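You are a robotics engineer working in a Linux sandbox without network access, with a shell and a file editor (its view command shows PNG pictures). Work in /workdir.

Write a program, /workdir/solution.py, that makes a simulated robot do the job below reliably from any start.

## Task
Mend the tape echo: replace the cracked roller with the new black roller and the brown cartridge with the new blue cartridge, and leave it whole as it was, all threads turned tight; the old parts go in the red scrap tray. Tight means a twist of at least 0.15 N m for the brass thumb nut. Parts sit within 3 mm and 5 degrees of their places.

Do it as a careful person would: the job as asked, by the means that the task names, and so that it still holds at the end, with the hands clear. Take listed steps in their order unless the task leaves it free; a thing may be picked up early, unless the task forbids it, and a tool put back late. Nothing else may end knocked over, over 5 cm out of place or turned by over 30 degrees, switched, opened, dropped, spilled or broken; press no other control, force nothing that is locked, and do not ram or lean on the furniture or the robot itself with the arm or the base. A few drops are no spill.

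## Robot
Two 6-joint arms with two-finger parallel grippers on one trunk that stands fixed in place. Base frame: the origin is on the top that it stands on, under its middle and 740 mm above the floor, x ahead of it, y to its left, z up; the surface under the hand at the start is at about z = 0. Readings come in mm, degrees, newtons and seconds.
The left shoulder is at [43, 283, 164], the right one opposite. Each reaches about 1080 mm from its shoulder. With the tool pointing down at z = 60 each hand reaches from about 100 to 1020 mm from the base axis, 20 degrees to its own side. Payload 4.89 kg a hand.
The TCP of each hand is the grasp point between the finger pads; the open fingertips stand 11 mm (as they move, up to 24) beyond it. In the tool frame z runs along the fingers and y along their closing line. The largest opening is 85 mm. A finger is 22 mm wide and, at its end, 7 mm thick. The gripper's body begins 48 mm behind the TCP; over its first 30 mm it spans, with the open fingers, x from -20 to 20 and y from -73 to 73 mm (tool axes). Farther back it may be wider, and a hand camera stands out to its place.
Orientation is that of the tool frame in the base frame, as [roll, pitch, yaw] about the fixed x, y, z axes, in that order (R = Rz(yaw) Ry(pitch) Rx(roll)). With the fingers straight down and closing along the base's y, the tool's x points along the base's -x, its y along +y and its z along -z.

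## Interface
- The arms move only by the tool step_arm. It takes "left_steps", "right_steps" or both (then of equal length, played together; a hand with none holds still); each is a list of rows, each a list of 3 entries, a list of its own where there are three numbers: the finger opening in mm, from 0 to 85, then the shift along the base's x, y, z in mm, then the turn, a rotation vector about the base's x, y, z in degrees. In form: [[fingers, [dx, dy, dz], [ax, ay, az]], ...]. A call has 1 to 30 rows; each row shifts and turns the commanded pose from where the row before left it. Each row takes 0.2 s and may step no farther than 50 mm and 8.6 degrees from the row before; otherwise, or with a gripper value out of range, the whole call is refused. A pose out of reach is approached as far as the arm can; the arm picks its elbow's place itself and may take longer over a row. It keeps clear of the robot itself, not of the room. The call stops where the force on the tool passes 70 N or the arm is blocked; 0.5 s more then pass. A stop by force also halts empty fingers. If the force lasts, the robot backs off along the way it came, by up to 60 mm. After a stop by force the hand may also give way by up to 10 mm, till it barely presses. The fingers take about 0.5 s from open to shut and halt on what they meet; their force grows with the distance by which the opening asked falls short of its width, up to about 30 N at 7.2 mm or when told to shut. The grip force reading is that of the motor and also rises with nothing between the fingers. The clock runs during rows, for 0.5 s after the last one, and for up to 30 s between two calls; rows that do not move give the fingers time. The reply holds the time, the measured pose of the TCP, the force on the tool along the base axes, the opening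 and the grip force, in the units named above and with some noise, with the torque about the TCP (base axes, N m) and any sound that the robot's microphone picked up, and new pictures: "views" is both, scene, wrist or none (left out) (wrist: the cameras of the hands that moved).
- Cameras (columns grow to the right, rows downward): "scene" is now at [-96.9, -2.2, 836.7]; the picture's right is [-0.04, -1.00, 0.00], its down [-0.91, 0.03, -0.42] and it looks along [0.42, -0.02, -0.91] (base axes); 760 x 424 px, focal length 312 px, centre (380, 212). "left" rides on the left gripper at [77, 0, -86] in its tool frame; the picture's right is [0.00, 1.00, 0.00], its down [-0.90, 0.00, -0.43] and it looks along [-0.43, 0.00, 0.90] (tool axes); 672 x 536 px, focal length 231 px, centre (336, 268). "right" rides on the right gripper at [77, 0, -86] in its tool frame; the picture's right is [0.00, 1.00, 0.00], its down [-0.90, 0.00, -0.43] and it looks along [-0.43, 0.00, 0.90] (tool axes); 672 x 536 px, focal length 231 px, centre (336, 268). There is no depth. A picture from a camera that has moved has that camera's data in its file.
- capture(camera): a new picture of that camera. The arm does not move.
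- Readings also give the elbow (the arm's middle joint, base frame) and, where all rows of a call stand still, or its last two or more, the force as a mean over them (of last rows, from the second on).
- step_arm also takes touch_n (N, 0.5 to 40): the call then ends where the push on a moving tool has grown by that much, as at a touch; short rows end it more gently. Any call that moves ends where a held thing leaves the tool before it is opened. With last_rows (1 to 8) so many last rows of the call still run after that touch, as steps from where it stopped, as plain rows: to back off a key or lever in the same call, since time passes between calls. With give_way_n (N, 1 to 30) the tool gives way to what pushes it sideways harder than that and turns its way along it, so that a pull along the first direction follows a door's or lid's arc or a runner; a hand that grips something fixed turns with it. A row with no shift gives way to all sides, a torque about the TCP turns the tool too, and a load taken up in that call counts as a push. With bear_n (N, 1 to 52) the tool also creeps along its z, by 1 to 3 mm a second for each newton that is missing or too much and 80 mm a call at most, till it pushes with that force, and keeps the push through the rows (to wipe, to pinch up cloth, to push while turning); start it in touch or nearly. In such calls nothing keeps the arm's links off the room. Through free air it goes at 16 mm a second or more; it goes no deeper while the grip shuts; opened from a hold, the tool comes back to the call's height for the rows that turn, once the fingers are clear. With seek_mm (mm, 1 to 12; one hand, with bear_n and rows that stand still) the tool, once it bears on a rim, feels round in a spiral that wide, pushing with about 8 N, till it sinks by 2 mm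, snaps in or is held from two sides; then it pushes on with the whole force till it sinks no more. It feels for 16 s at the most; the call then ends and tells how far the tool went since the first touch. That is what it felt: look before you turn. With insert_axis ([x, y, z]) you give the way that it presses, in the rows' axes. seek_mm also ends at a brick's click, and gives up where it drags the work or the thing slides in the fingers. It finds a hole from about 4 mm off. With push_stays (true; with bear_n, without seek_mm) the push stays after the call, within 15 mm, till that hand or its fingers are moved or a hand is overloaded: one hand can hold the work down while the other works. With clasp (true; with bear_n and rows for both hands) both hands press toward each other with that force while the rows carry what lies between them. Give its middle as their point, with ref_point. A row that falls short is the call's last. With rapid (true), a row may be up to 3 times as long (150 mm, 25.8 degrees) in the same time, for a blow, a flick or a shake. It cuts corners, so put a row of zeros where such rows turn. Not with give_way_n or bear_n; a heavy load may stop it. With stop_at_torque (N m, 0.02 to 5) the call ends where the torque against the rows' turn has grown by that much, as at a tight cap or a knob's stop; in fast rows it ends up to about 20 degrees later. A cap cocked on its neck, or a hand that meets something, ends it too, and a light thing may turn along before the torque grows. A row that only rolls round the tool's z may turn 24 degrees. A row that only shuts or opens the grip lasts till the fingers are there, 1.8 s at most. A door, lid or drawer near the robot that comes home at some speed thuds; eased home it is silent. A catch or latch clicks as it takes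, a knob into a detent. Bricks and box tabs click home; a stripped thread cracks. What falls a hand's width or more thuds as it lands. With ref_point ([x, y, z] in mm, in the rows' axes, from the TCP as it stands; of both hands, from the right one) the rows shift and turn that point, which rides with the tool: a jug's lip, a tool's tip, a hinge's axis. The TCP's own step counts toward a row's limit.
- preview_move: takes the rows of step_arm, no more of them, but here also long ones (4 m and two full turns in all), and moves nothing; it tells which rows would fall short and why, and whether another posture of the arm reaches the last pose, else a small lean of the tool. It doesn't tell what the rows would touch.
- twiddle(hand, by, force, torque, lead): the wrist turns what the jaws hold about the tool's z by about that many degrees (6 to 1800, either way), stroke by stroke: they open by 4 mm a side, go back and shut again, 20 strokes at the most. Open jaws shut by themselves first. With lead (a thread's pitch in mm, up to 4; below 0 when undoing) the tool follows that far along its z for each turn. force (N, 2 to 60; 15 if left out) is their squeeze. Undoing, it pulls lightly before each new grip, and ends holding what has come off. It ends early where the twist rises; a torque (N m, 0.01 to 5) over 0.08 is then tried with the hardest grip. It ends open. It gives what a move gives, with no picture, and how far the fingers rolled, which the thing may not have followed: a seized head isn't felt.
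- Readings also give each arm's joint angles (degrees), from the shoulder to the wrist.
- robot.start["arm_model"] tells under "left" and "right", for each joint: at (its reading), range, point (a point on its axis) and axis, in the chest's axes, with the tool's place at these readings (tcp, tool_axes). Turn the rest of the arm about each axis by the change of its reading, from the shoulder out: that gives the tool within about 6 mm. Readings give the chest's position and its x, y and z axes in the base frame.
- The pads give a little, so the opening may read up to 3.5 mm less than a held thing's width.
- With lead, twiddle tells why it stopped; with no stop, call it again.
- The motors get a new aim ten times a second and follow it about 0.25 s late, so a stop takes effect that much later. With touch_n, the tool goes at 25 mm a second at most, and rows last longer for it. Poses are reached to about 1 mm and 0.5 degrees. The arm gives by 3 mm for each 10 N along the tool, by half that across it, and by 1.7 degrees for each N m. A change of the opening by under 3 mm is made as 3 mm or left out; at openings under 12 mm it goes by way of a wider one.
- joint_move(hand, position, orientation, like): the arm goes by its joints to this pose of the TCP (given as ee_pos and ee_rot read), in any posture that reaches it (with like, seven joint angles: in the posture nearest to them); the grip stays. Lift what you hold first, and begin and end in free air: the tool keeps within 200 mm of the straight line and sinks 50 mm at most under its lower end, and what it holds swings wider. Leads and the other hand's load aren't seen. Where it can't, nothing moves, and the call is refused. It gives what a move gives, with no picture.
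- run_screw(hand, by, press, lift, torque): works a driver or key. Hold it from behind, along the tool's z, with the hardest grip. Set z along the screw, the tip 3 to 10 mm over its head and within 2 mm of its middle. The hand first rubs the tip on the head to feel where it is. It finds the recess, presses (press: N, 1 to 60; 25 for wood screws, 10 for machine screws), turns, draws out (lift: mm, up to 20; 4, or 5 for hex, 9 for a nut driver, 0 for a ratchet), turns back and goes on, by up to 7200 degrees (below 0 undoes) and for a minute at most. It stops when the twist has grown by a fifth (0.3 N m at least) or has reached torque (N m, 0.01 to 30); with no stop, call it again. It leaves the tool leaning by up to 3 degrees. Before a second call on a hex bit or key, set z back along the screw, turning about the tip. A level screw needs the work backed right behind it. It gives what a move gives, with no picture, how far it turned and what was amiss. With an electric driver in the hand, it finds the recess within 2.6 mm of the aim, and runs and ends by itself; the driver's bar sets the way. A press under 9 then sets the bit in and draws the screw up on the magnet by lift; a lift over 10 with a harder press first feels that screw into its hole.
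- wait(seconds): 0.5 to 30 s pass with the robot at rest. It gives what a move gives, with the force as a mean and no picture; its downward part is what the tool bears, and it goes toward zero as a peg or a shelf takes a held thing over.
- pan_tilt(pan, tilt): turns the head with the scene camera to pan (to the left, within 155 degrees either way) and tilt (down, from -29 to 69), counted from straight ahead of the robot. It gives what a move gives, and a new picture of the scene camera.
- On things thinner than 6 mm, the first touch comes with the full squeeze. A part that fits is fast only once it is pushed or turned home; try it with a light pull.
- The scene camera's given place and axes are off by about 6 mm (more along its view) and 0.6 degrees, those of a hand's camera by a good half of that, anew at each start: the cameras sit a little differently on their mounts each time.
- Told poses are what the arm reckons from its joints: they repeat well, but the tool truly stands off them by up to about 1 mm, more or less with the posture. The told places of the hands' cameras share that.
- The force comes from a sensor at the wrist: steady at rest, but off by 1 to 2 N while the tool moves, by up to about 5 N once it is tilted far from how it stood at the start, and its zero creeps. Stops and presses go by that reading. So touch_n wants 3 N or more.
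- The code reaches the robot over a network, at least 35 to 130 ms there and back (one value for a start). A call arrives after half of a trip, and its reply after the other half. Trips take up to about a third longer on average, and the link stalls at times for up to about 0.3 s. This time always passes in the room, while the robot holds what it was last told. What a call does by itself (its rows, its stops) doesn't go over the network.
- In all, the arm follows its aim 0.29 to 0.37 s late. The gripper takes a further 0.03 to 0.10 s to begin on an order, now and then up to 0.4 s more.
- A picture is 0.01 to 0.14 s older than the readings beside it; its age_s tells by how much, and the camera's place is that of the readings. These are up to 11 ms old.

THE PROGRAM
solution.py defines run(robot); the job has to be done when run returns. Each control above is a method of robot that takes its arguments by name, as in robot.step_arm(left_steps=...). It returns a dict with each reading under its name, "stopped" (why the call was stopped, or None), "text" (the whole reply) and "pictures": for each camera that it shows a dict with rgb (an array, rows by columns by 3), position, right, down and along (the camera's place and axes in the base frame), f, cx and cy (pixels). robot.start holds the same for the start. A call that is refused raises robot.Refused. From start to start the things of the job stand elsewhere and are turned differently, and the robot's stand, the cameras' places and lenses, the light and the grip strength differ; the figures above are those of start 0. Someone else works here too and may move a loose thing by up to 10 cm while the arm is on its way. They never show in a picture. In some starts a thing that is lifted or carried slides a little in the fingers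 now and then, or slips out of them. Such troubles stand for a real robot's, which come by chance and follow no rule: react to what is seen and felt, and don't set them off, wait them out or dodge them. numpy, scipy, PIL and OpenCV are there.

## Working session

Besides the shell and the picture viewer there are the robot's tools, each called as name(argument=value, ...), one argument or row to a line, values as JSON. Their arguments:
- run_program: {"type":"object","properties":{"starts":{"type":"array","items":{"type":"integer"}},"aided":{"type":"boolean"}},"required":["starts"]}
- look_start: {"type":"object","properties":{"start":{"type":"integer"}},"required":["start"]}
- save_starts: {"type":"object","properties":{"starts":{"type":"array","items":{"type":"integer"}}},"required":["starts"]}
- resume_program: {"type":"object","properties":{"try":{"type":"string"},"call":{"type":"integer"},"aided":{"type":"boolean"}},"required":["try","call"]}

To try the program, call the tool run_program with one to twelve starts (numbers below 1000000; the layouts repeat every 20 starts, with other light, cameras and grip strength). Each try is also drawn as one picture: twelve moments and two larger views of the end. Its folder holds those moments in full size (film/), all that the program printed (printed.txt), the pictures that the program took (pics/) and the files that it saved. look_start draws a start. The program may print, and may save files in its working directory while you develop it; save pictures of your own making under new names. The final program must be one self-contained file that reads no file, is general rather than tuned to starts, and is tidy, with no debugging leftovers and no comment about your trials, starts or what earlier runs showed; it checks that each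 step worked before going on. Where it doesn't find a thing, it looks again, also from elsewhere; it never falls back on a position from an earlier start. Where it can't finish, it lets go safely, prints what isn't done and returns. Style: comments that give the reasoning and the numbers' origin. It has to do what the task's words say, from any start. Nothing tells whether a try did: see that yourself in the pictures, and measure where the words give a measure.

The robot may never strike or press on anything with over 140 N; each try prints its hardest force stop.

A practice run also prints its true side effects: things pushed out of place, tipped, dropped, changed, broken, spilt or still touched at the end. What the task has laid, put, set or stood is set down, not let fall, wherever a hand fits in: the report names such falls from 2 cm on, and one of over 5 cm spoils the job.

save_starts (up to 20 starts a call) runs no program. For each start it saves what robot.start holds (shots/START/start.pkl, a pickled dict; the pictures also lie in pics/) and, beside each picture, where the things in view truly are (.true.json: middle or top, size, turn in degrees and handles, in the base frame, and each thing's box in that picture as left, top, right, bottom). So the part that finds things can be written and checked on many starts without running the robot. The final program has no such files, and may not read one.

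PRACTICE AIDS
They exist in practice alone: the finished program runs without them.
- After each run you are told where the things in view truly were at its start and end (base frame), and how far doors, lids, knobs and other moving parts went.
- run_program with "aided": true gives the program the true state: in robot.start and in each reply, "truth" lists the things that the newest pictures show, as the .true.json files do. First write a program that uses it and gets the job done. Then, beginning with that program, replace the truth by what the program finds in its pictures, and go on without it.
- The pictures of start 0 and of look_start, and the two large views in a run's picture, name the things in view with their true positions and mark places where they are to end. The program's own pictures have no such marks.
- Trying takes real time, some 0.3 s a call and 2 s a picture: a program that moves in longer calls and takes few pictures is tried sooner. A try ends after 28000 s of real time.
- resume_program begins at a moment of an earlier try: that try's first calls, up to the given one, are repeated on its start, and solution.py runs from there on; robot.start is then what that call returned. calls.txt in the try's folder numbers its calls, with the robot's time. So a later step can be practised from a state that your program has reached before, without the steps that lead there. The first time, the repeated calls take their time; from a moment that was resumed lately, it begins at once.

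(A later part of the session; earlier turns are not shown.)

run_program(
  starts=[60012,60116,60214,60305,60407,60510,60611,60719],
  aided=true,
)

```text
start 60012: the program ran to its end; ended at 1394 s after 691 calls; force stops 0; side effects: none; picture: runs/052_start60012/film.png
truly, at the start (base frame, mm): green tape echo middle [189.0, 35.0, 65.0], turned -77.0 degrees; new black roller middle [216.0, 283.0, 15.0], turned 73.0 degrees; blue cartridge middle [243.0, 352.0, 16.0], turned 75.0 degrees; cream head cover middle [216.0, 42.0, 107.0], turned -77.0 degrees; brass thumb nut middle [197.0, 125.0, 122.0], turned -77.0 degrees; brass thumb nut middle [235.0, -41.0, 122.0], turned -77.0 degrees; scrap tray top [226.0, -229.0, 4.0], turned -108.0 degrees; tape echo leaflet middle [430.0, 30.0, 133.0], turned -90.0 degrees; napkin middle [432.0, 412.0, 18.0], its own corners [[456.0, 521.0, 1.0], [412.0, 439.0, 2.0], [396.0, 280.0, 1.0], [484.0, 389.0, 1.0]], 26% lying open; green t-shirt middle [416.0, -347.0, 34.0], its own corners (two of the hem, then the upper outer ends) [[347.0, -347.0, 2.0], [404.0, -347.0, 1.0], [444.0, -441.0, 1.0], [357.0, -265.0, 5.0]], the middle of its top edge [507.0, -353.0, 2.0], 21% lying open
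truly, at the end (base frame, mm): green tape echo middle [189.0, 35.0, 65.0], turned -77.0 degrees; new black roller middle [209.0, 1.0, 90.0], turned 73.0 degrees; blue cartridge middle [243.0, 353.0, 16.0], turned 74.0 degrees; cream head cover middle [328.0, 540.0, 27.0], turned -75.0 degrees; red roller cap middle [303.0, 47.0, 6.0], turned -70.0 degrees; brass thumb nut middle [287.0, 268.0, 7.0], turned -23.0 degrees; brass thumb nut middle [328.0, 396.0, 7.0], turned -69.0 degrees; cracked roller middle [249.0, -195.0, 11.0], turned -167.0 degrees; brown cartridge middle [209.0, 73.0, 90.0], turned -77.0 degrees; scrap tray top [226.0, -229.0, 4.0], turned -108.0 degrees; tape echo leaflet middle [430.0, 30.0, 133.0], turned -90.0 degrees
6 drops; ['Stopped: too many setbacks. Not done: click on the red cap; scrap the brown cartridge; fit the blue cartridge; put on the cover; tighten the lef'] 16 retries

start 60116: the program ran to its end; ended at 1192 s after 781 calls; force stops 0; side effects: none; picture: runs/052_start60116/film.png
truly, at the start (base frame, mm): green tape echo middle [183.0, 46.0, 65.0], turned -87.0 degrees; new black roller middle [194.0, 260.0, 15.0], turned -3.0 degrees; cream head cover middle [211.0, 47.0, 107.0], turned -87.0 degrees; brass thumb nut middle [207.0, 132.0, 122.0], turned -87.0 degrees; brass thumb nut middle [215.0, -38.0, 122.0], turned -87.0 degrees; scrap tray top [222.0, -210.0, 4.0], turned -101.0 degrees; tape echo leaflet middle [435.0, 0.0, 133.0], turned -89.0 degrees; green t-shirt middle [416.0, -347.0, 34.0], its own corners (two of the hem, then the upper outer ends) [[347.0, -347.0, 2.0], [404.0, -347.0, 1.0], [445.0, -441.0, 1.0], [357.0, -265.0, 5.0]], the middle of its top edge [507.0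, -352.0, 2.0], 21% lying open; napkin middle [432.0, 412.0, 18.0], its own corners [[456.0, 521.0, 1.0], [412.0, 439.0, 2.0], [396.0, 280.0, 1.0], [484.0, 389.0, 1.0]], 26% lying open
truly, at the end (base frame, mm): green tape echo middle [183.0, 46.0, 65.0], turned -87.0 degrees; cream head cover middle [211.0, 47.0, 107.0], turned -88.0 degrees; brass thumb nut middle [207.0, 132.0, 122.0], turned 45.0 degrees; brass thumb nut middle [215.0, -38.0, 122.0], turned -47.0 degrees; cracked roller middle [233.0, -172.0, 11.0], turned -105.0 degrees; brown cartridge middle [216.0, -229.0, 14.0], turned -90.0 degrees; scrap tray top [222.0, -210.0, 4.0], turned -101.0 degrees; tape echo leaflet middle [435.0, 0.0, 133.0], turned -89.0 degrees
5 drops; ['The tape echo is mended, and the old parts are in the tray.'] 6 retries

start 60214: the program ran to its end; ended at 1083 s after 688 calls; force stops 0; side effects: none; picture: runs/052_start60214/film.png
truly, at the start (base frame, mm): green tape echo middle [249.0, -13.0, 65.0], turned -95.0 degrees; new black roller middle [250.0, 185.0, 15.0], turned -90.0 degrees; blue cartridge middle [202.0, 284.0, 18.0], turned 34.0 degrees; cream head cover middle [277.0, -15.0, 107.0], turned -95.0 degrees; brass thumb nut middle [285.0, 69.0, 122.0], turned -95.0 degrees; brass thumb nut middle [269.0, -100.0, 122.0], turned -95.0 degrees; scrap tray top [254.0, -271.0, 4.0], turned -92.0 degrees; tape echo leaflet middle [480.0, -20.0, 133.0], turned -90.0 degrees; green t-shirt middle [466.0, -397.0, 34.0], its own corners (two of the hem, then the upper outer ends) [[397.0, -397.0, 2.0], [454.0, -397.0, 1.0], [494.0, -491.0, 1.0], [407.0, -315.0, 5.0]], the middle of its top edge [557.0, -403.0, 2.0], 21%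 lying open; napkin middle [482.0, 362.0, 18.0], its own corners [[506.0, 471.0, 1.0], [462.0, 389.0, 2.0], [446.0, 230.0, 1.0], [534.0, 339.0, 1.0]], 26% lying open; spares board middle [250.0, 230.0, 4.0], turned -90.0 degrees
truly, at the end (base frame, mm): green tape echo middle [249.0, -12.0, 65.0], turned -95.0 degrees; cream head cover middle [277.0, -14.0, 107.0], turned -96.0 degrees; brass thumb nut middle [285.0, 70.0, 122.0], turned -36.0 degrees; brass thumb nut middle [269.0, -100.0, 122.0], turned -51.0 degrees; cracked roller middle [224.0, -228.0, 11.0], turned -74.0 degrees; brown cartridge middle [257.0, -276.0, 14.0], turned -90.0 degrees; scrap tray top [254.0, -270.0, 4.0], turned -92.0 degrees; tape echo leaflet middle [480.0, -20.0, 133.0], turned -90.0 degrees
2 drops; ['The tape echo is mended, and the old parts are in the tray.'] 2 retries

start 60305: the program ran to its end; ended at 1193 s after 844 calls; force stops 0; side effects: none; picture: runs/052_start60305/film.png
truly, at the start (base frame, mm): green tape echo middle [235.0, -68.0, 65.0], turned -98.0 degrees; new black roller middle [444.0, 103.0, 12.0], turned 172.0 degrees; blue cartridge middle [252.0, 256.0, 10.0], turned -20.0 degrees; cream head cover middle [263.0, -71.0, 107.0], turned -98.0 degrees; brass thumb nut middle [275.0, 13.0, 122.0], turned -98.0 degrees; brass thumb nut middle [252.0, -156.0, 122.0], turned -98.0 degrees; scrap tray top [362.0, -306.0, 4.0], turned -92.0 degrees; green t-shirt middle [616.0, -447.0, 34.0], its own corners (two of the hem, then the upper outer ends) [[547.0, -447.0, 2.0], [604.0, -447.0, 1.0], [645.0, -541.0, 1.0], [557.0, -365.0, 5.0]], the middle of its top edge [707.0, -452.0, 2.0], 21% lying open; tape echo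 leaflet middle [633.0, -68.0, 133.0], turned -91.0 degrees; spares board middle [432.0, 185.0, 4.0], turned -96.0 degrees; red scrap tray middle [362.0, -306.0, 13.0], turned -92.0 degrees
truly, at the end (base frame, mm): green tape echo middle [235.0, -68.0, 65.0], turned -98.0 degrees; cream head cover middle [264.0, -71.0, 107.0], turned -98.0 degrees; brass thumb nut middle [274.0, 13.0, 122.0], turned 172.0 degrees; brass thumb nut middle [252.0, -156.0, 122.0], turned -49.0 degrees; cracked roller middle [352.0, -268.0, 11.0], turned -90.0 degrees; brown cartridge middle [344.0, -333.0, 14.0], turned -90.0 degrees; scrap tray top [362.0, -306.0, 4.0], turned -92.0 degrees
6 drops; ['The tape echo is mended, and the old parts are in the tray.'] 6 retries

start 60407: the program ran to its end; ended at 1643 s after 1069 calls; force stops 0; side effects: none; picture: runs/052_start60407/film.png
truly, at the start (base frame, mm): green tape echo middle [266.0, -68.0, 65.0], turned -95.0 degrees; new black roller middle [366.0, 185.0, 15.0], turned -91.0 degrees; blue cartridge middle [422.0, 255.0, 18.0], turned -59.0 degrees; cream head cover middle [294.0, -70.0, 107.0], turned -95.0 degrees; brass thumb nut middle [302.0, 14.0, 122.0], turned -95.0 degrees; brass thumb nut middle [287.0, -155.0, 122.0], turned -95.0 degrees; scrap tray top [400.0, -330.0, 4.0], turned -79.0 degrees; tape echo leaflet middle [630.0, -77.0, 133.0], turned -90.0 degrees; green t-shirt middle [616.0, -447.0, 34.0], its own corners (two of the hem, then the upper outer ends) [[547.0, -447.0, 2.0], [604.0, -447.0, 1.0], [645.0, -541.0, 1.0], [557.0, -365.0, 5.0]], the middle of its top edge [707.0, -452.0, 2.0], 21% lying open; spares board middle [415.0, 186.0, 4.0], turned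 -93.0 degrees; napkin middle [632.0, 312.0, 18.0], its own corners [[656.0, 421.0, 1.0], [612.0, 339.0, 2.0], [596.0, 180.0, 1.0], [684.0, 289.0, 1.0]], 26% lying open; red scrap tray middle [400.0, -330.0, 13.0], turned -79.0 degrees
truly, at the end (base frame, mm): green tape echo middle [266.0, -68.0, 65.0], turned -95.0 degrees; cream head cover middle [295.0, -71.0, 107.0], turned -95.0 degrees; brass thumb nut middle [302.0, 14.0, 122.0], turned -50.0 degrees; brass thumb nut middle [287.0, -155.0, 122.0], turned -39.0 degrees; cracked roller middle [386.0, -362.0, 11.0], turned -82.0 degrees; brown cartridge middle [408.0, -308.0, 14.0], turned -75.0 degrees; scrap tray top [400.0, -330.0, 4.0], turned -79.0 degrees
6 drops; ['The tape echo is mended, and the old parts are in the tray.'] 8 retries

start 60510: the program ran to its end; ended at 1510 s after 906 calls; force stops 0; side effects: none; picture: runs/052_start60510/film.png
truly, at the start (base frame, mm): green tape echo middle [178.0, -78.0, 65.0], turned -82.0 degrees; new black roller middle [272.0, 168.0, 15.0], turned 73.0 degrees; blue cartridge middle [312.0, 245.0, 18.0], turned 133.0 degrees; cream head cover middle [206.0, -74.0, 107.0], turned -82.0 degrees; brass thumb nut middle [194.0, 10.0, 122.0], turned -82.0 degrees; brass thumb nut middle [217.0, -158.0, 122.0], turned -82.0 degrees; scrap tray top [326.0, -326.0, 4.0], turned -102.0 degrees; tape echo leaflet middle [530.0, -70.0, 133.0], turned -90.0 degrees; green t-shirt middle [516.0, -447.0, 34.0], its own corners (two of the hem, then the upper outer ends) [[447.0, -447.0, 2.0], [504.0, -447.0, 1.0], [545.0, -541.0, 1.0], [457.0, -365.0, 5.0]], the middle of its top edge [607.0, -452.0, 2.0], 21% lying open; red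 scrap tray middle [326.0, -326.0, 13.0], turned -102.0 degrees; napkin middle [532.0, 312.0, 18.0], its own corners [[556.0, 421.0, 1.0], [512.0, 339.0, 2.0], [496.0, 180.0, 1.0], [584.0, 289.0, 1.0]], 26% lying open
truly, at the end (base frame, mm): green tape echo middle [178.0, -78.0, 65.0], turned -82.0 degrees; cream head cover middle [206.0, -75.0, 107.0], turned -82.0 degrees; brass thumb nut middle [194.0, 10.0, 122.0], turned 27.0 degrees; brass thumb nut middle [217.0, -158.0, 122.0], turned 116.0 degrees; cracked roller middle [328.0, -292.0, 11.0], turned -63.0 degrees; brown cartridge middle [319.0, -349.0, 14.0], turned -135.0 degrees; scrap tray top [326.0, -326.0, 4.0], turned -102.0 degrees
6 drops; ['The tape echo is mended, and the old parts are in the tray.'] 6 retries

start 60611: the program ran to its end; ended at 1215 s after 854 calls; force stops 0; side effects: none; picture: runs/052_start60611/film.png
truly, at the start (base frame, mm): green tape echo middle [178.0, 37.0, 65.0], turned -78.0 degrees; new black roller middle [355.0, 310.0, 15.0], turned -171.0 degrees; blue cartridge middle [260.0, 340.0, 18.0], turned 73.0 degrees; cream head cover middle [205.0, 43.0, 107.0], turned -78.0 degrees; brass thumb nut middle [187.0, 126.0, 122.0], turned -78.0 degrees; brass thumb nut middle [223.0, -40.0, 122.0], turned -78.0 degrees; scrap tray top [294.0, -219.0, 4.0], turned -96.0 degrees; tape echo leaflet middle [530.0, 1.0, 133.0], turned -88.0 degrees; napkin middle [532.0, 412.0, 18.0], its own corners [[556.0, 521.0, 1.0], [512.0, 439.0, 2.0], [496.0, 280.0, 1.0], [584.0, 389.0, 1.0]], 26% lying open; green t-shirt middle [516.0, -347.0, 34.0], its own corners (two of the hem, then the upper outer ends) [[447.0, -347.0, 2.0],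 [504.0, -347.0, 1.0], [545.0, -441.0, 1.0], [457.0, -265.0, 5.0]], the middle of its top edge [607.0, -352.0, 2.0], 21% lying open; red scrap tray middle [294.0, -219.0, 13.0], turned -96.0 degrees; spares board middle [309.0, 290.0, 4.0], turned -86.0 degrees
truly, at the end (base frame, mm): green tape echo middle [178.0, 37.0, 65.0], turned -78.0 degrees; cream head cover middle [205.0, 44.0, 107.0], turned -78.0 degrees; brass thumb nut middle [187.0, 126.0, 122.0], turned -33.0 degrees; brass thumb nut middle [223.0, -40.0, 122.0], turned 164.0 degrees; cracked roller middle [295.0, -173.0, 11.0], turned -78.0 degrees; brown cartridge middle [297.0, -236.0, 14.0], turned -90.0 degrees; scrap tray top [294.0, -220.0, 4.0], turned -96.0 degrees; tape echo leaflet middle [530.0, 1.0, 133.0], turned -88.0 degrees
6 drops; ['The tape echo is mended, and the old parts are in the tray.'] 7 retries

start 60719: the program ran to its end; ended at 1231 s after 835 calls; force stops 0; side effects: none; picture: runs/052_start60719/film.png
truly, at the start (base frame, mm): green tape echo middle [242.0, -67.0, 65.0], turned -91.0 degrees; new black roller middle [418.0, 112.0, 15.0], turned -5.0 degrees; blue cartridge middle [388.0, 222.0, 18.0], turned 86.0 degrees; cream head cover middle [270.0, -67.0, 107.0], turned -91.0 degrees; brass thumb nut middle [272.0, 18.0, 122.0], turned -91.0 degrees; brass thumb nut middle [269.0, -152.0, 122.0], turned -91.0 degrees; scrap tray top [391.0, -314.0, 4.0], turned -81.0 degrees; tape echo leaflet middle [630.0, -70.0, 133.0], turned -90.0 degrees; green t-shirt middle [616.0, -447.0, 34.0], its own corners (two of the hem, then the upper outer ends) [[547.0, -447.0, 2.0], [604.0, -447.0, 1.0], [644.0, -541.0, 1.0],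 [557.0, -365.0, 5.0]], the middle of its top edge [707.0, -453.0, 2.0], 21% lying open; spares board middle [413.0, 178.0, 4.0], turned -77.0 degrees; napkin middle [632.0, 312.0, 18.0], its own corners [[656.0, 421.0, 1.0], [612.0, 339.0, 2.0], [596.0, 180.0, 1.0], [684.0, 289.0, 1.0]], 26% lying open; red scrap tray middle [391.0, -314.0, 13.0], turned -81.0 degrees
truly, at the end (base frame, mm): green tape echo middle [242.0, -66.0, 65.0], turned -91.0 degrees; cream head cover middle [271.0, -66.0, 107.0], turned -90.0 degrees; brass thumb nut middle [271.0, 18.0, 122.0], turned -47.0 degrees; brass thumb nut middle [269.0, -152.0, 122.0], turned -47.0 degrees; cracked roller middle [367.0, -276.0, 11.0], turned -119.0 degrees; brown cartridge middle [399.0, -332.0, 14.0], turned -90.0 degrees; scrap tray top [391.0, -314.0, 4.0], turned -81.0 degrees
6 drops; ['The tape echo is mended, and the old parts are in the tray.'] 6 retries
```

```bash
cd /workdir; grep "DROP \|PRINT" runs/052_start60012/log.txt | cut -c1-140; grep "\* .*cap" runs/052_start60012/log.txt | tail -12 | cut -c1-140; echo; for r in 60116 60407 60611; do grep PRINT runs/052_start$r/log.txt | grep -v DROP | cut -c1-140; done
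```

```text
  * 186 DROP cover 0.00 [328.  540.  129.3] tilt 0.0 yaw 15.0 | err [112.  498.    1.9] t0 y-77.0
PRINT Trying again: DROP.
  * 218 DROP red cap 0.00 [262.6 163.2  96.5] tilt 0.1 yaw 6.2 | err [ 54.6 162.2  -5. ] t0 y-77.0
PRINT Trying again: DROP.
  * 255 DROP cracked roller 0.00 [212.5 -43.6 148. ] tilt 0.1 yaw -1.8 | err [  4.5 -45.6  58. ] t0 y-76.0
PRINT Trying again: DROP.
  * 286 DROP cracked roller 0.00 [ 236.9 -170.9   43.5] tilt 0.2 yaw 28.1 | err [  25.9 -136.9  -43.5] t180 y78.0
PRINT Trying again: DROP.
  * 371 DROP cracked roller 0.00 [252.3 -64.8 148. ] tilt 0.1 yaw 2.0 | err [-191.7 -653.8  141. ] t180 y-90.0
PRINT Trying again: DROP.
  * 403 DROP cracked roller 0.00 [353.  284.9 136.3] tilt 1.3 yaw 28.7 | err [ 93.  321.9  49.3] t180 y-109.0
PRINT Trying again: DROP.
PRINT Trying again: the fingers cannot get at the red cap.
PRINT Trying again: the fingers cannot get at the red cap.
PRINT Trying again: the fingers cannot get at the red cap.
PRINT Trying again: the fingers cannot get at the red cap.
PRINT Trying again: the fingers cannot get at the red cap.
PRINT Trying again: the fingers cannot get at the red cap.
PRINT Trying again: the fingers cannot get at the red cap.
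PRINT Trying again: the fingers cannot get at the red cap.
PRINT Trying again: the fingers cannot get at the red cap.
PRINT Trying again: the fingers cannot get at the red cap.
PRINT Stopped: too many setbacks. Not done: click on the red cap; scrap the brown cartridge; fit the blue cartridge; put on the cover; tight
  * 235 inspect red cap 0.87 [303.7  46.9   5. ] tilt 0.0 yaw 30.4 | err [ 0.7 -0.1 -0.5] t0 y-70.0
  * 235 done pull off the red cap  
  * 613 inspect red cap 0.92 [303.6  47.1   5. ] tilt 0.0 yaw 30.4 | err [ 0.6  0.1 -0.5] t0 y-70.0
  * 621 inspect red cap 0.86 [303.9  47.    5. ] tilt 0.0 yaw 30.4 | err [ 0.9  0.  -0.5] t0 y-70.0
  * 629 inspect red cap 0.84 [303.9  47.    5. ] tilt 0.0 yaw 30.4 | err [ 0.9  0.  -0.5] t0 y-70.0
  * 637 inspect red cap 0.87 [303.7  47.1   5. ] tilt 0.0 yaw 30.4 | err [ 0.7  0.1 -0.5] t0 y-70.0
  * 645 inspect red cap 0.85 [303.6  47.1   5. ] tilt 0.0 yaw 30.4 | err [ 0.6  0.1 -0.5] t0 y-70.0
  * 653 inspect red cap 0.87 [303.7  47.    5. ] tilt 0.0 yaw 30.4 | err [ 0.7 -0.  -0.5] t0 y-70.0
  * 661 inspect red cap 0.82 [303.9  47.2   5. ] tilt 0.0 yaw 30.4 | err [ 0.9  0.2 -0.5] t0 y-70.0
  * 669 inspect red cap 0.80 [303.8  47.    5. ] tilt 0.0 yaw 30.4 | err [ 0.8  0.  -0.5] t0 y-70.0
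  * 677 inspect red cap 0.83 [303.8  47.1   5. ] tilt 0.0 yaw 30.4 | err [ 0.8  0.1 -0.5] t0 y-70.0
  * 685 inspect red cap 0.84 [303.8  47.1   5. ] tilt 0.0 yaw 30.4 | err [ 0.8  0.1 -0.5] t0 y-70.0

PRINT Trying again: the new roller has moved.
PRINT The tape echo is mended, and the old parts are in the tray.
PRINT Trying again: stopped in row 4 (left hand): the held thing left the tool; the commanded pose is now the measured one.
PRINT Trying again: stopped in row 7 (left hand): the held thing left the tool; the commanded pose is now the measured one.
PRINT The tape echo is mended, and the old parts are in the tray.
PRINT Trying again: the new roller has moved.
PRINT The tape echo is mended, and the old parts are in the tray.
```

```bash
cd /workdir; cat src/m_arm.py; sed -n 120,165p src/a_geom.py
```

```text
# ---------------------------------------------------------------------------------------------
# An arm: where it can go, and moving it
# ---------------------------------------------------------------------------------------------

class Setback(Exception):
    """A step did not work out; it may be tried again."""


class OutOfReach(Setback):
    """The arm would not get there, and has not moved."""


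class Lost(Setback):
    """A part was looked for everywhere and not found."""


def lean_and_yaw(tool):
    """Split a tool's orientation into its lean from straight down (rotation vector) and its yaw."""
    lean = tipped(-tool[:3, 2])
    return untwist(lean)[3:], heading(inv(lean) @ tool @ inv(DOWN))


class Arm:
    LINK_RADIUS = 58  # of the wrist's housings and the forearm
    WRIST_ROLL = 165  # of the 175 degrees that the last joint has either way

    def __init__(self, robot, side):
        self.robot, self.side, self.reply = robot, side, robot.start
        model, chest = robot.start['arm_model'][side], shift(*robot.start['chest position'])
        chest[:3, :3] = np.array(robot.start['chest axes']).T
        self.driven = [i for i, axis in enumerate(model['axis']) if norm(axis) > 0.5]
        self.axes = unit(np.array(model['axis'])[self.driven] @ chest[:3, :3].T)
        self.pivots = carry(chest, model['point'])[self.driven]
        self.rest, self.limits = np.array(model['at'])[self.driven], np.array(model['range'])[self.driven]
        self.rest_tool = shift(*model['tcp'])
        self.rest_tool[:3, :3] = Rotation.from_matrix(np.array(model['tool_axes']).T).as_matrix()
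        self.rest_tool = chest @ self.rest_tool
        self.base = self.pivots[0] * (1, 1, 0)
        self.aim, self.grip = self.pose, 85.
        self.mount = np.eye(4)  # how the camera truly sits, against its told place
        self.heard = ''  # all sounds so far

    def read(self, name):
        return np.array(self.reply[f'{self.side}_{name}'], float)

    @property
    def pose(self):
        pose = shift(*self.read('ee_pos'))
        pose[:3, :3] = Rotation.from_euler('xyz', self.read('ee_rot'), degrees=True).as_matrix()
        return pose

    @property
    def joints(self):
        return self.read('joint angles')[self.driven]

    def radius(self, point):
        return norm((point - self.base)[..., :2], axis=-1)

    def forward(self, joints):
        """The tool's pose and the joints' pivots and axes at these angles."""
        turns = Rotation.from_rotvec(self.axes * (joints - self.rest)[:, None], degrees=True).as_matrix()
        chain, pivots, axes = np.eye(4), [], []
        for rotation, pivot, axis in zip(turns, self.pivots, self.axes):
            pivots.append(carry(chain, pivot))
            axes.append(chain[:3, :3] @ axis)
            link = shift(*(pivot - rotation @ pivot))
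            link[:3, :3] = rotation
            chain = chain @ link
        return chain @ self.rest_tool, np.array(pivots), np.array(axes)

    def solve(self, tool):
        """Joint angles for a tool pose, in the posture that the arm started in, or None."""
        joints = self.rest.copy()
        here, there = (pose[:3, 3] - self.base for pose in (self.rest_tool, tool))
        swing = np.degrees(np.arctan2(np.cross(here, there)[2], here[:2] @ there[:2]))
        joints[0] += swing * self.axes[0, 2]
        joints[5] += wrap(lean_and_yaw(tool)[1] - lean_and_yaw(self.forward(joints)[0])[1]) * self.axes[5, 2]
        for _ in range(25):
            pose, pivots, axes = self.forward(joints)
            error = np.r_[tool[:3, 3] - pose[:3, 3], untwist(tool @ inv(pose))[3:]]
            if norm(error) < 0.3:
                joints[5] = wrap(joints[5])
                inside = ((joints > self.limits[:, 0] + 5) & (joints < self.limits[:, 1] - 5)).all()
                straight_wrist = abs(np.sin(np.radians(joints[4]))) < 0.3
                return joints if inside and not straight_wrist and abs(joints[5]) < self.WRIST_ROLL else None
            slope = np.c_[np.radians(np.cross(axes, pose[:3, 3] - pivots)), axes].T
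            step = np.linalg.solve(slope.T @ slope + 1e-3 * np.eye(6), slope.T @ error)
            joints += step / max(1, abs(step).max() / 25)
        return None

    def posture(self, tool):
        """As solve, but None also where the hand or the wrist would come too near the arm's own base."""
        if self.radius(tool[:3, 3]) < 170 or self.radius(carry(tool, -220 * Z)) < 250:
            return None
        return self.solve(tool)

    def link_points(self, joints):
        """Points along the middle of the forearm and the wrist."""
        tool, pivots, _ = self.forward(joints)
        wrist = pivots[5] - 100 * tool[:3, 2]
        chain = [pivots[2], pivots[3], pivots[4], wrist, pivots[5] - 30 * tool[:3, 2]]
        return np.vstack([np.linspace(a, b, int(norm(b - a) / 30) + 2) for a, b in zip(chain, chain[1:])])

    def line(self, start, end, pace, turn_pace=8., berth=260.):
        """Poses from start to end, pace mm apart at most.

        The yaw goes the way round that keeps the last joint inside its range, and the path bends
        round the arm's own base at the distance berth.
        """
        (lean_a, yaw_a), (lean_b, yaw_b) = lean_and_yaw(start), lean_and_yaw(end)
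        yaw = wrap(yaw_b - yaw_a)
        if abs(yaw) > 1 or norm(end[:3, 3] - start[:3, 3]) > 60:
            first, last = self.joints if start is self.aim else self.solve(start), self.solve(end)
            if first is not None and last is not None:
                needed = (last[5] - first[5]) * self.axes[5, 2] + (last[0] - first[0]) * self.axes[0, 2]
                yaw += 360 * round((needed - yaw) / 360)
        count = int(max(1, np.ceil(norm(end[:3, 3] - start[:3, 3]) / pace),
                        np.ceil((abs(yaw) + norm(lean_b - lean_a)) / turn_pace)))
        nearest = min(berth, self.radius(start[:3, 3]), self.radius(end[:3, 3]))
        poses = []
        for t in np.arange(1, count + 1) / count:
            point = start[:3, 3] + t * (end[:3, 3] - start[:3, 3])
            point[:2] += (point - self.base)[:2] * max(0, nearest / self.radius(point) - 1)
            poses.append(shift(*point) @ turn(lean_a + t * (lean_b - lean_a), 1) @ turn(Z, yaw_a + t * yaw) @ DOWN)
        return poses

    def rows(self, poses, grips=None):
        """Rows through these poses, and the aim after them.

        The robot keeps one decimal of each step, so every step is rounded here and the next one
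        makes up for it.
        """
        aim, rows = self.aim.copy(), []
        for pose, grip in zip(poses, grips or itertools.repeat(self.grip)):
            step = np.round(pose[:3, 3] - aim[:3, 3], 1)
            spin = np.round(untwist(pose @ inv(aim))[3:], 1)
            aim[:3, 3] += step
            aim[:3, :3] = turn(spin, 1)[:3, :3] @ aim[:3, :3]
            rows.append([float(grip), step.tolist(), spin.tolist()])
        return rows, aim

    def can_follow(self, poses):
        """Ask the robot whether the arm gets through these poses without meeting itself."""
        poses = poses[::-1][::len(poses) // 30 + 1][::-1]
        try:
            text = self.robot.preview_move(**{f'{self.side}_steps': self.rows(poses)[0]})['text']
        except self.robot.Refused:
            return False
        return 'fall short' not in text

    def run(self, poses, grips=None, **options):
        """Follow the poses, one a row. Returns why the robot stopped, or None."""
        for i in range(0, len(poses), 30):
            rows, aim = self.rows(poses[i:i + 30], grips and grips[i:i + 30])
            try:
                self.reply = self.robot.step_arm(**{f'{self.side}_steps': rows}, **options)
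            except self.robot.Refused as refusal:
                raise Setback(str(refusal)) from refusal
            self.aim, self.grip = aim, rows[-1][0]
            self.heard += ''.join(line for line in self.reply['text'].splitlines() if line.startswith('heard'))
            short = 'out of reach' in self.reply['text']
            if self.reply['stopped'] or short or 'bear_n' in options:
                self.aim = self.pose
            if self.reply['stopped'] or short:
                return self.reply['stopped'] or 'out of reach'
        return None

    def follow(self, poses, grips=None):
        """Follow poses through free air; any stop is a setback."""
        stopped = self.run(poses, grips)
        if stopped:
            raise Setback(stopped)
        # In free air the tool rests within 1 mm and 0.5 degrees of its aim; beyond that my reckoning is off.
        off = untwist(inv(self.aim) @ self.pose)
        if (norm(off[:3]) > 1.2 or norm(off[3:5]) > 0.5) and norm(self.read('contact_force')) < 3:
            self.aim = self.pose

    def go(self, goal, pace=40.):
        self.follow(self.line(self.aim, goal, pace) + [goal])

    def swing_to(self, bearing, radius):
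        """Swing the whole arm round its base, at its height, to this bearing and radius."""
        start, out = self.aim, (self.aim[:3, 3] - self.base) * (1, 1, 0)
        swing, stretch = bearing - np.degrees(np.arctan2(out[1], out[0])), (radius - norm(out)) * unit(out)
        self.follow([standing(self.base, share * swing) @ shift(*(share * stretch - self.base)) @ start
                     for share in np.arange(1, 46) / 45])

    def fingers(self, opening):
        self.run([self.aim] * 3, [opening] * 3)
        return float(self.read('width'))

    def twiddle(self, **options):
        self.reply = self.robot.twiddle(hand=self.side, **options)
        self.aim, self.grip = self.pose, min(85., round(float(self.read('width'))))
        return self.reply['text']

    def look(self):
        picture = self.robot.capture(camera=self.side)['pictures'][self.side]
        return View(picture, self.mount, [(self.pose, hand_shape(self.read('width')))])


# ---------------------------------------------------------------------------------------------
# The hand
# ---------------------------------------------------------------------------------------------

DOWN = turn(Y, 180)  # fingers down, closing along y, the camera on the robot's side
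CAMERA = np.array([77., 0, -86])


def fingertip(opening):
    """How far the tips stand beyond the TCP: they swing on 57 mm links, 11 mm out when open."""
    return np.sqrt(57.15 ** 2 - (opening / 2 - 5.3) ** 2) - 32.4


def hand_shape(opening):
    """Pads, knuckles, links, palm, body and camera in the tool frame, as measured from the side."""
    tip, pad = fingertip(opening), opening / 2
    rows = [(-20, 20, -42, 42, -95, -48), (-38, 38, -38, 38, -200, -95), (38, 97, -21, 21, -122, -78)]
    for s in (1, -1):
        rows += [(-11, 11, s * pad, s * (pad + 8), tip - 20, tip),
                 (-11, 11, s * pad, s * (pad + 13), tip - 42, tip - 20),
                 (-14, 14, s * (pad - 2), s * (pad + 31), tip - 58, tip - 42),
                 (-20, 20, s * 10, s * min(pad + 44, 74), -90, tip - 55)]
    return boxes(*rows)


@functools.cache
def hand_points(*openings):
    return np.vstack([hull_points(hand_shape(opening), 7) for opening in openings])
```

```bash
cd /workdir; ls; cat build.sh; wc -l src/*; diff -r /tmp/src_049 src
```

```text
M0.npy
__pycache__
build.sh
chk.py
deck.py
dr.py
drop.py
dropcap.py
dv.py
e1.py
e10.py
e11.py
e12.py
e13.py
e2.py
e3.py
e4.py
e5.py
e6.py
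e7.py
e8.py
e9.py
ed.py
fe.py
fe2.py
id2.py
id3.py
id4.py
id5.py
idtest.py
lg.sh
lib0.py
mk.sh
mont.py
ortho.py
pics
rank.py
raw.py
runs
sb.sh
seq.py
seq2.py
shots
solution.py
src
start0
t1.py
t2.py
t3.py
t4.py
t5.py
t6.py
t7.py
t8.py
t9.py
v
why.py
wk.py
#!/bin/bash
# build.sh [final | extra.py]
cd /workdir
if [ "$1" = final ]; then cat src/[a-y]_*.py | grep -v '^ *note(' > solution.py; else cat src/[a-z]_*.py $1 > solution.py; fi
python3 -m py_compile solution.py && wc -l solution.py
   149 src/a_geom.py
   245 src/b_fit.py
   206 src/c_models.py
   389 src/f_bench.py
   201 src/m_arm.py
   477 src/n_hand.py
   388 src/p_job.py
    57 src/z_dev.py
  2112 total
diff -r /tmp/src_049/f_bench.py src/f_bench.py
261a262
>                     doubt += 2 * any(norm((best - decoy)[:2]) < 14 for decoy in decoys)  # though it may lie on one
265c266
<             if all(norm((point - other)[:2]) > 14 for other in chosen + decoys):
---
>             if all(norm((point - other)[:2]) > 14 for other in chosen):
372c373
<             if norm((self.seat(part) - guess)[:2, 3]) < 20:
---
>             if norm((self.seat(part) - guess)[:2, 3]) < 100:
diff -r /tmp/src_049/n_hand.py src/n_hand.py
218a219,226
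>     def look_at_ends(self, part):
>         """Tell which way round a cap or a nut lies on its side; from above, its bore does not show."""
>         along = heading(part.pose @ turn(Y, -90))
>         views = self.overview([(*raised(part.pose, 45)[:3, 3], wrap(along + way)) for way in (0, 180)])
>         if self.bench.is_reversed(views, part, part.pose):
>             part.pose = part.pose @ turn(X, 180)
>         note('ends', part.name, len(views), part.pose, part.pose[:3, 2])
> 
458a467,468
>             if part.kind in (CAP, NUT) and 60 < tilt(part.pose) < 120:
>                 self.look_at_ends(part)
```

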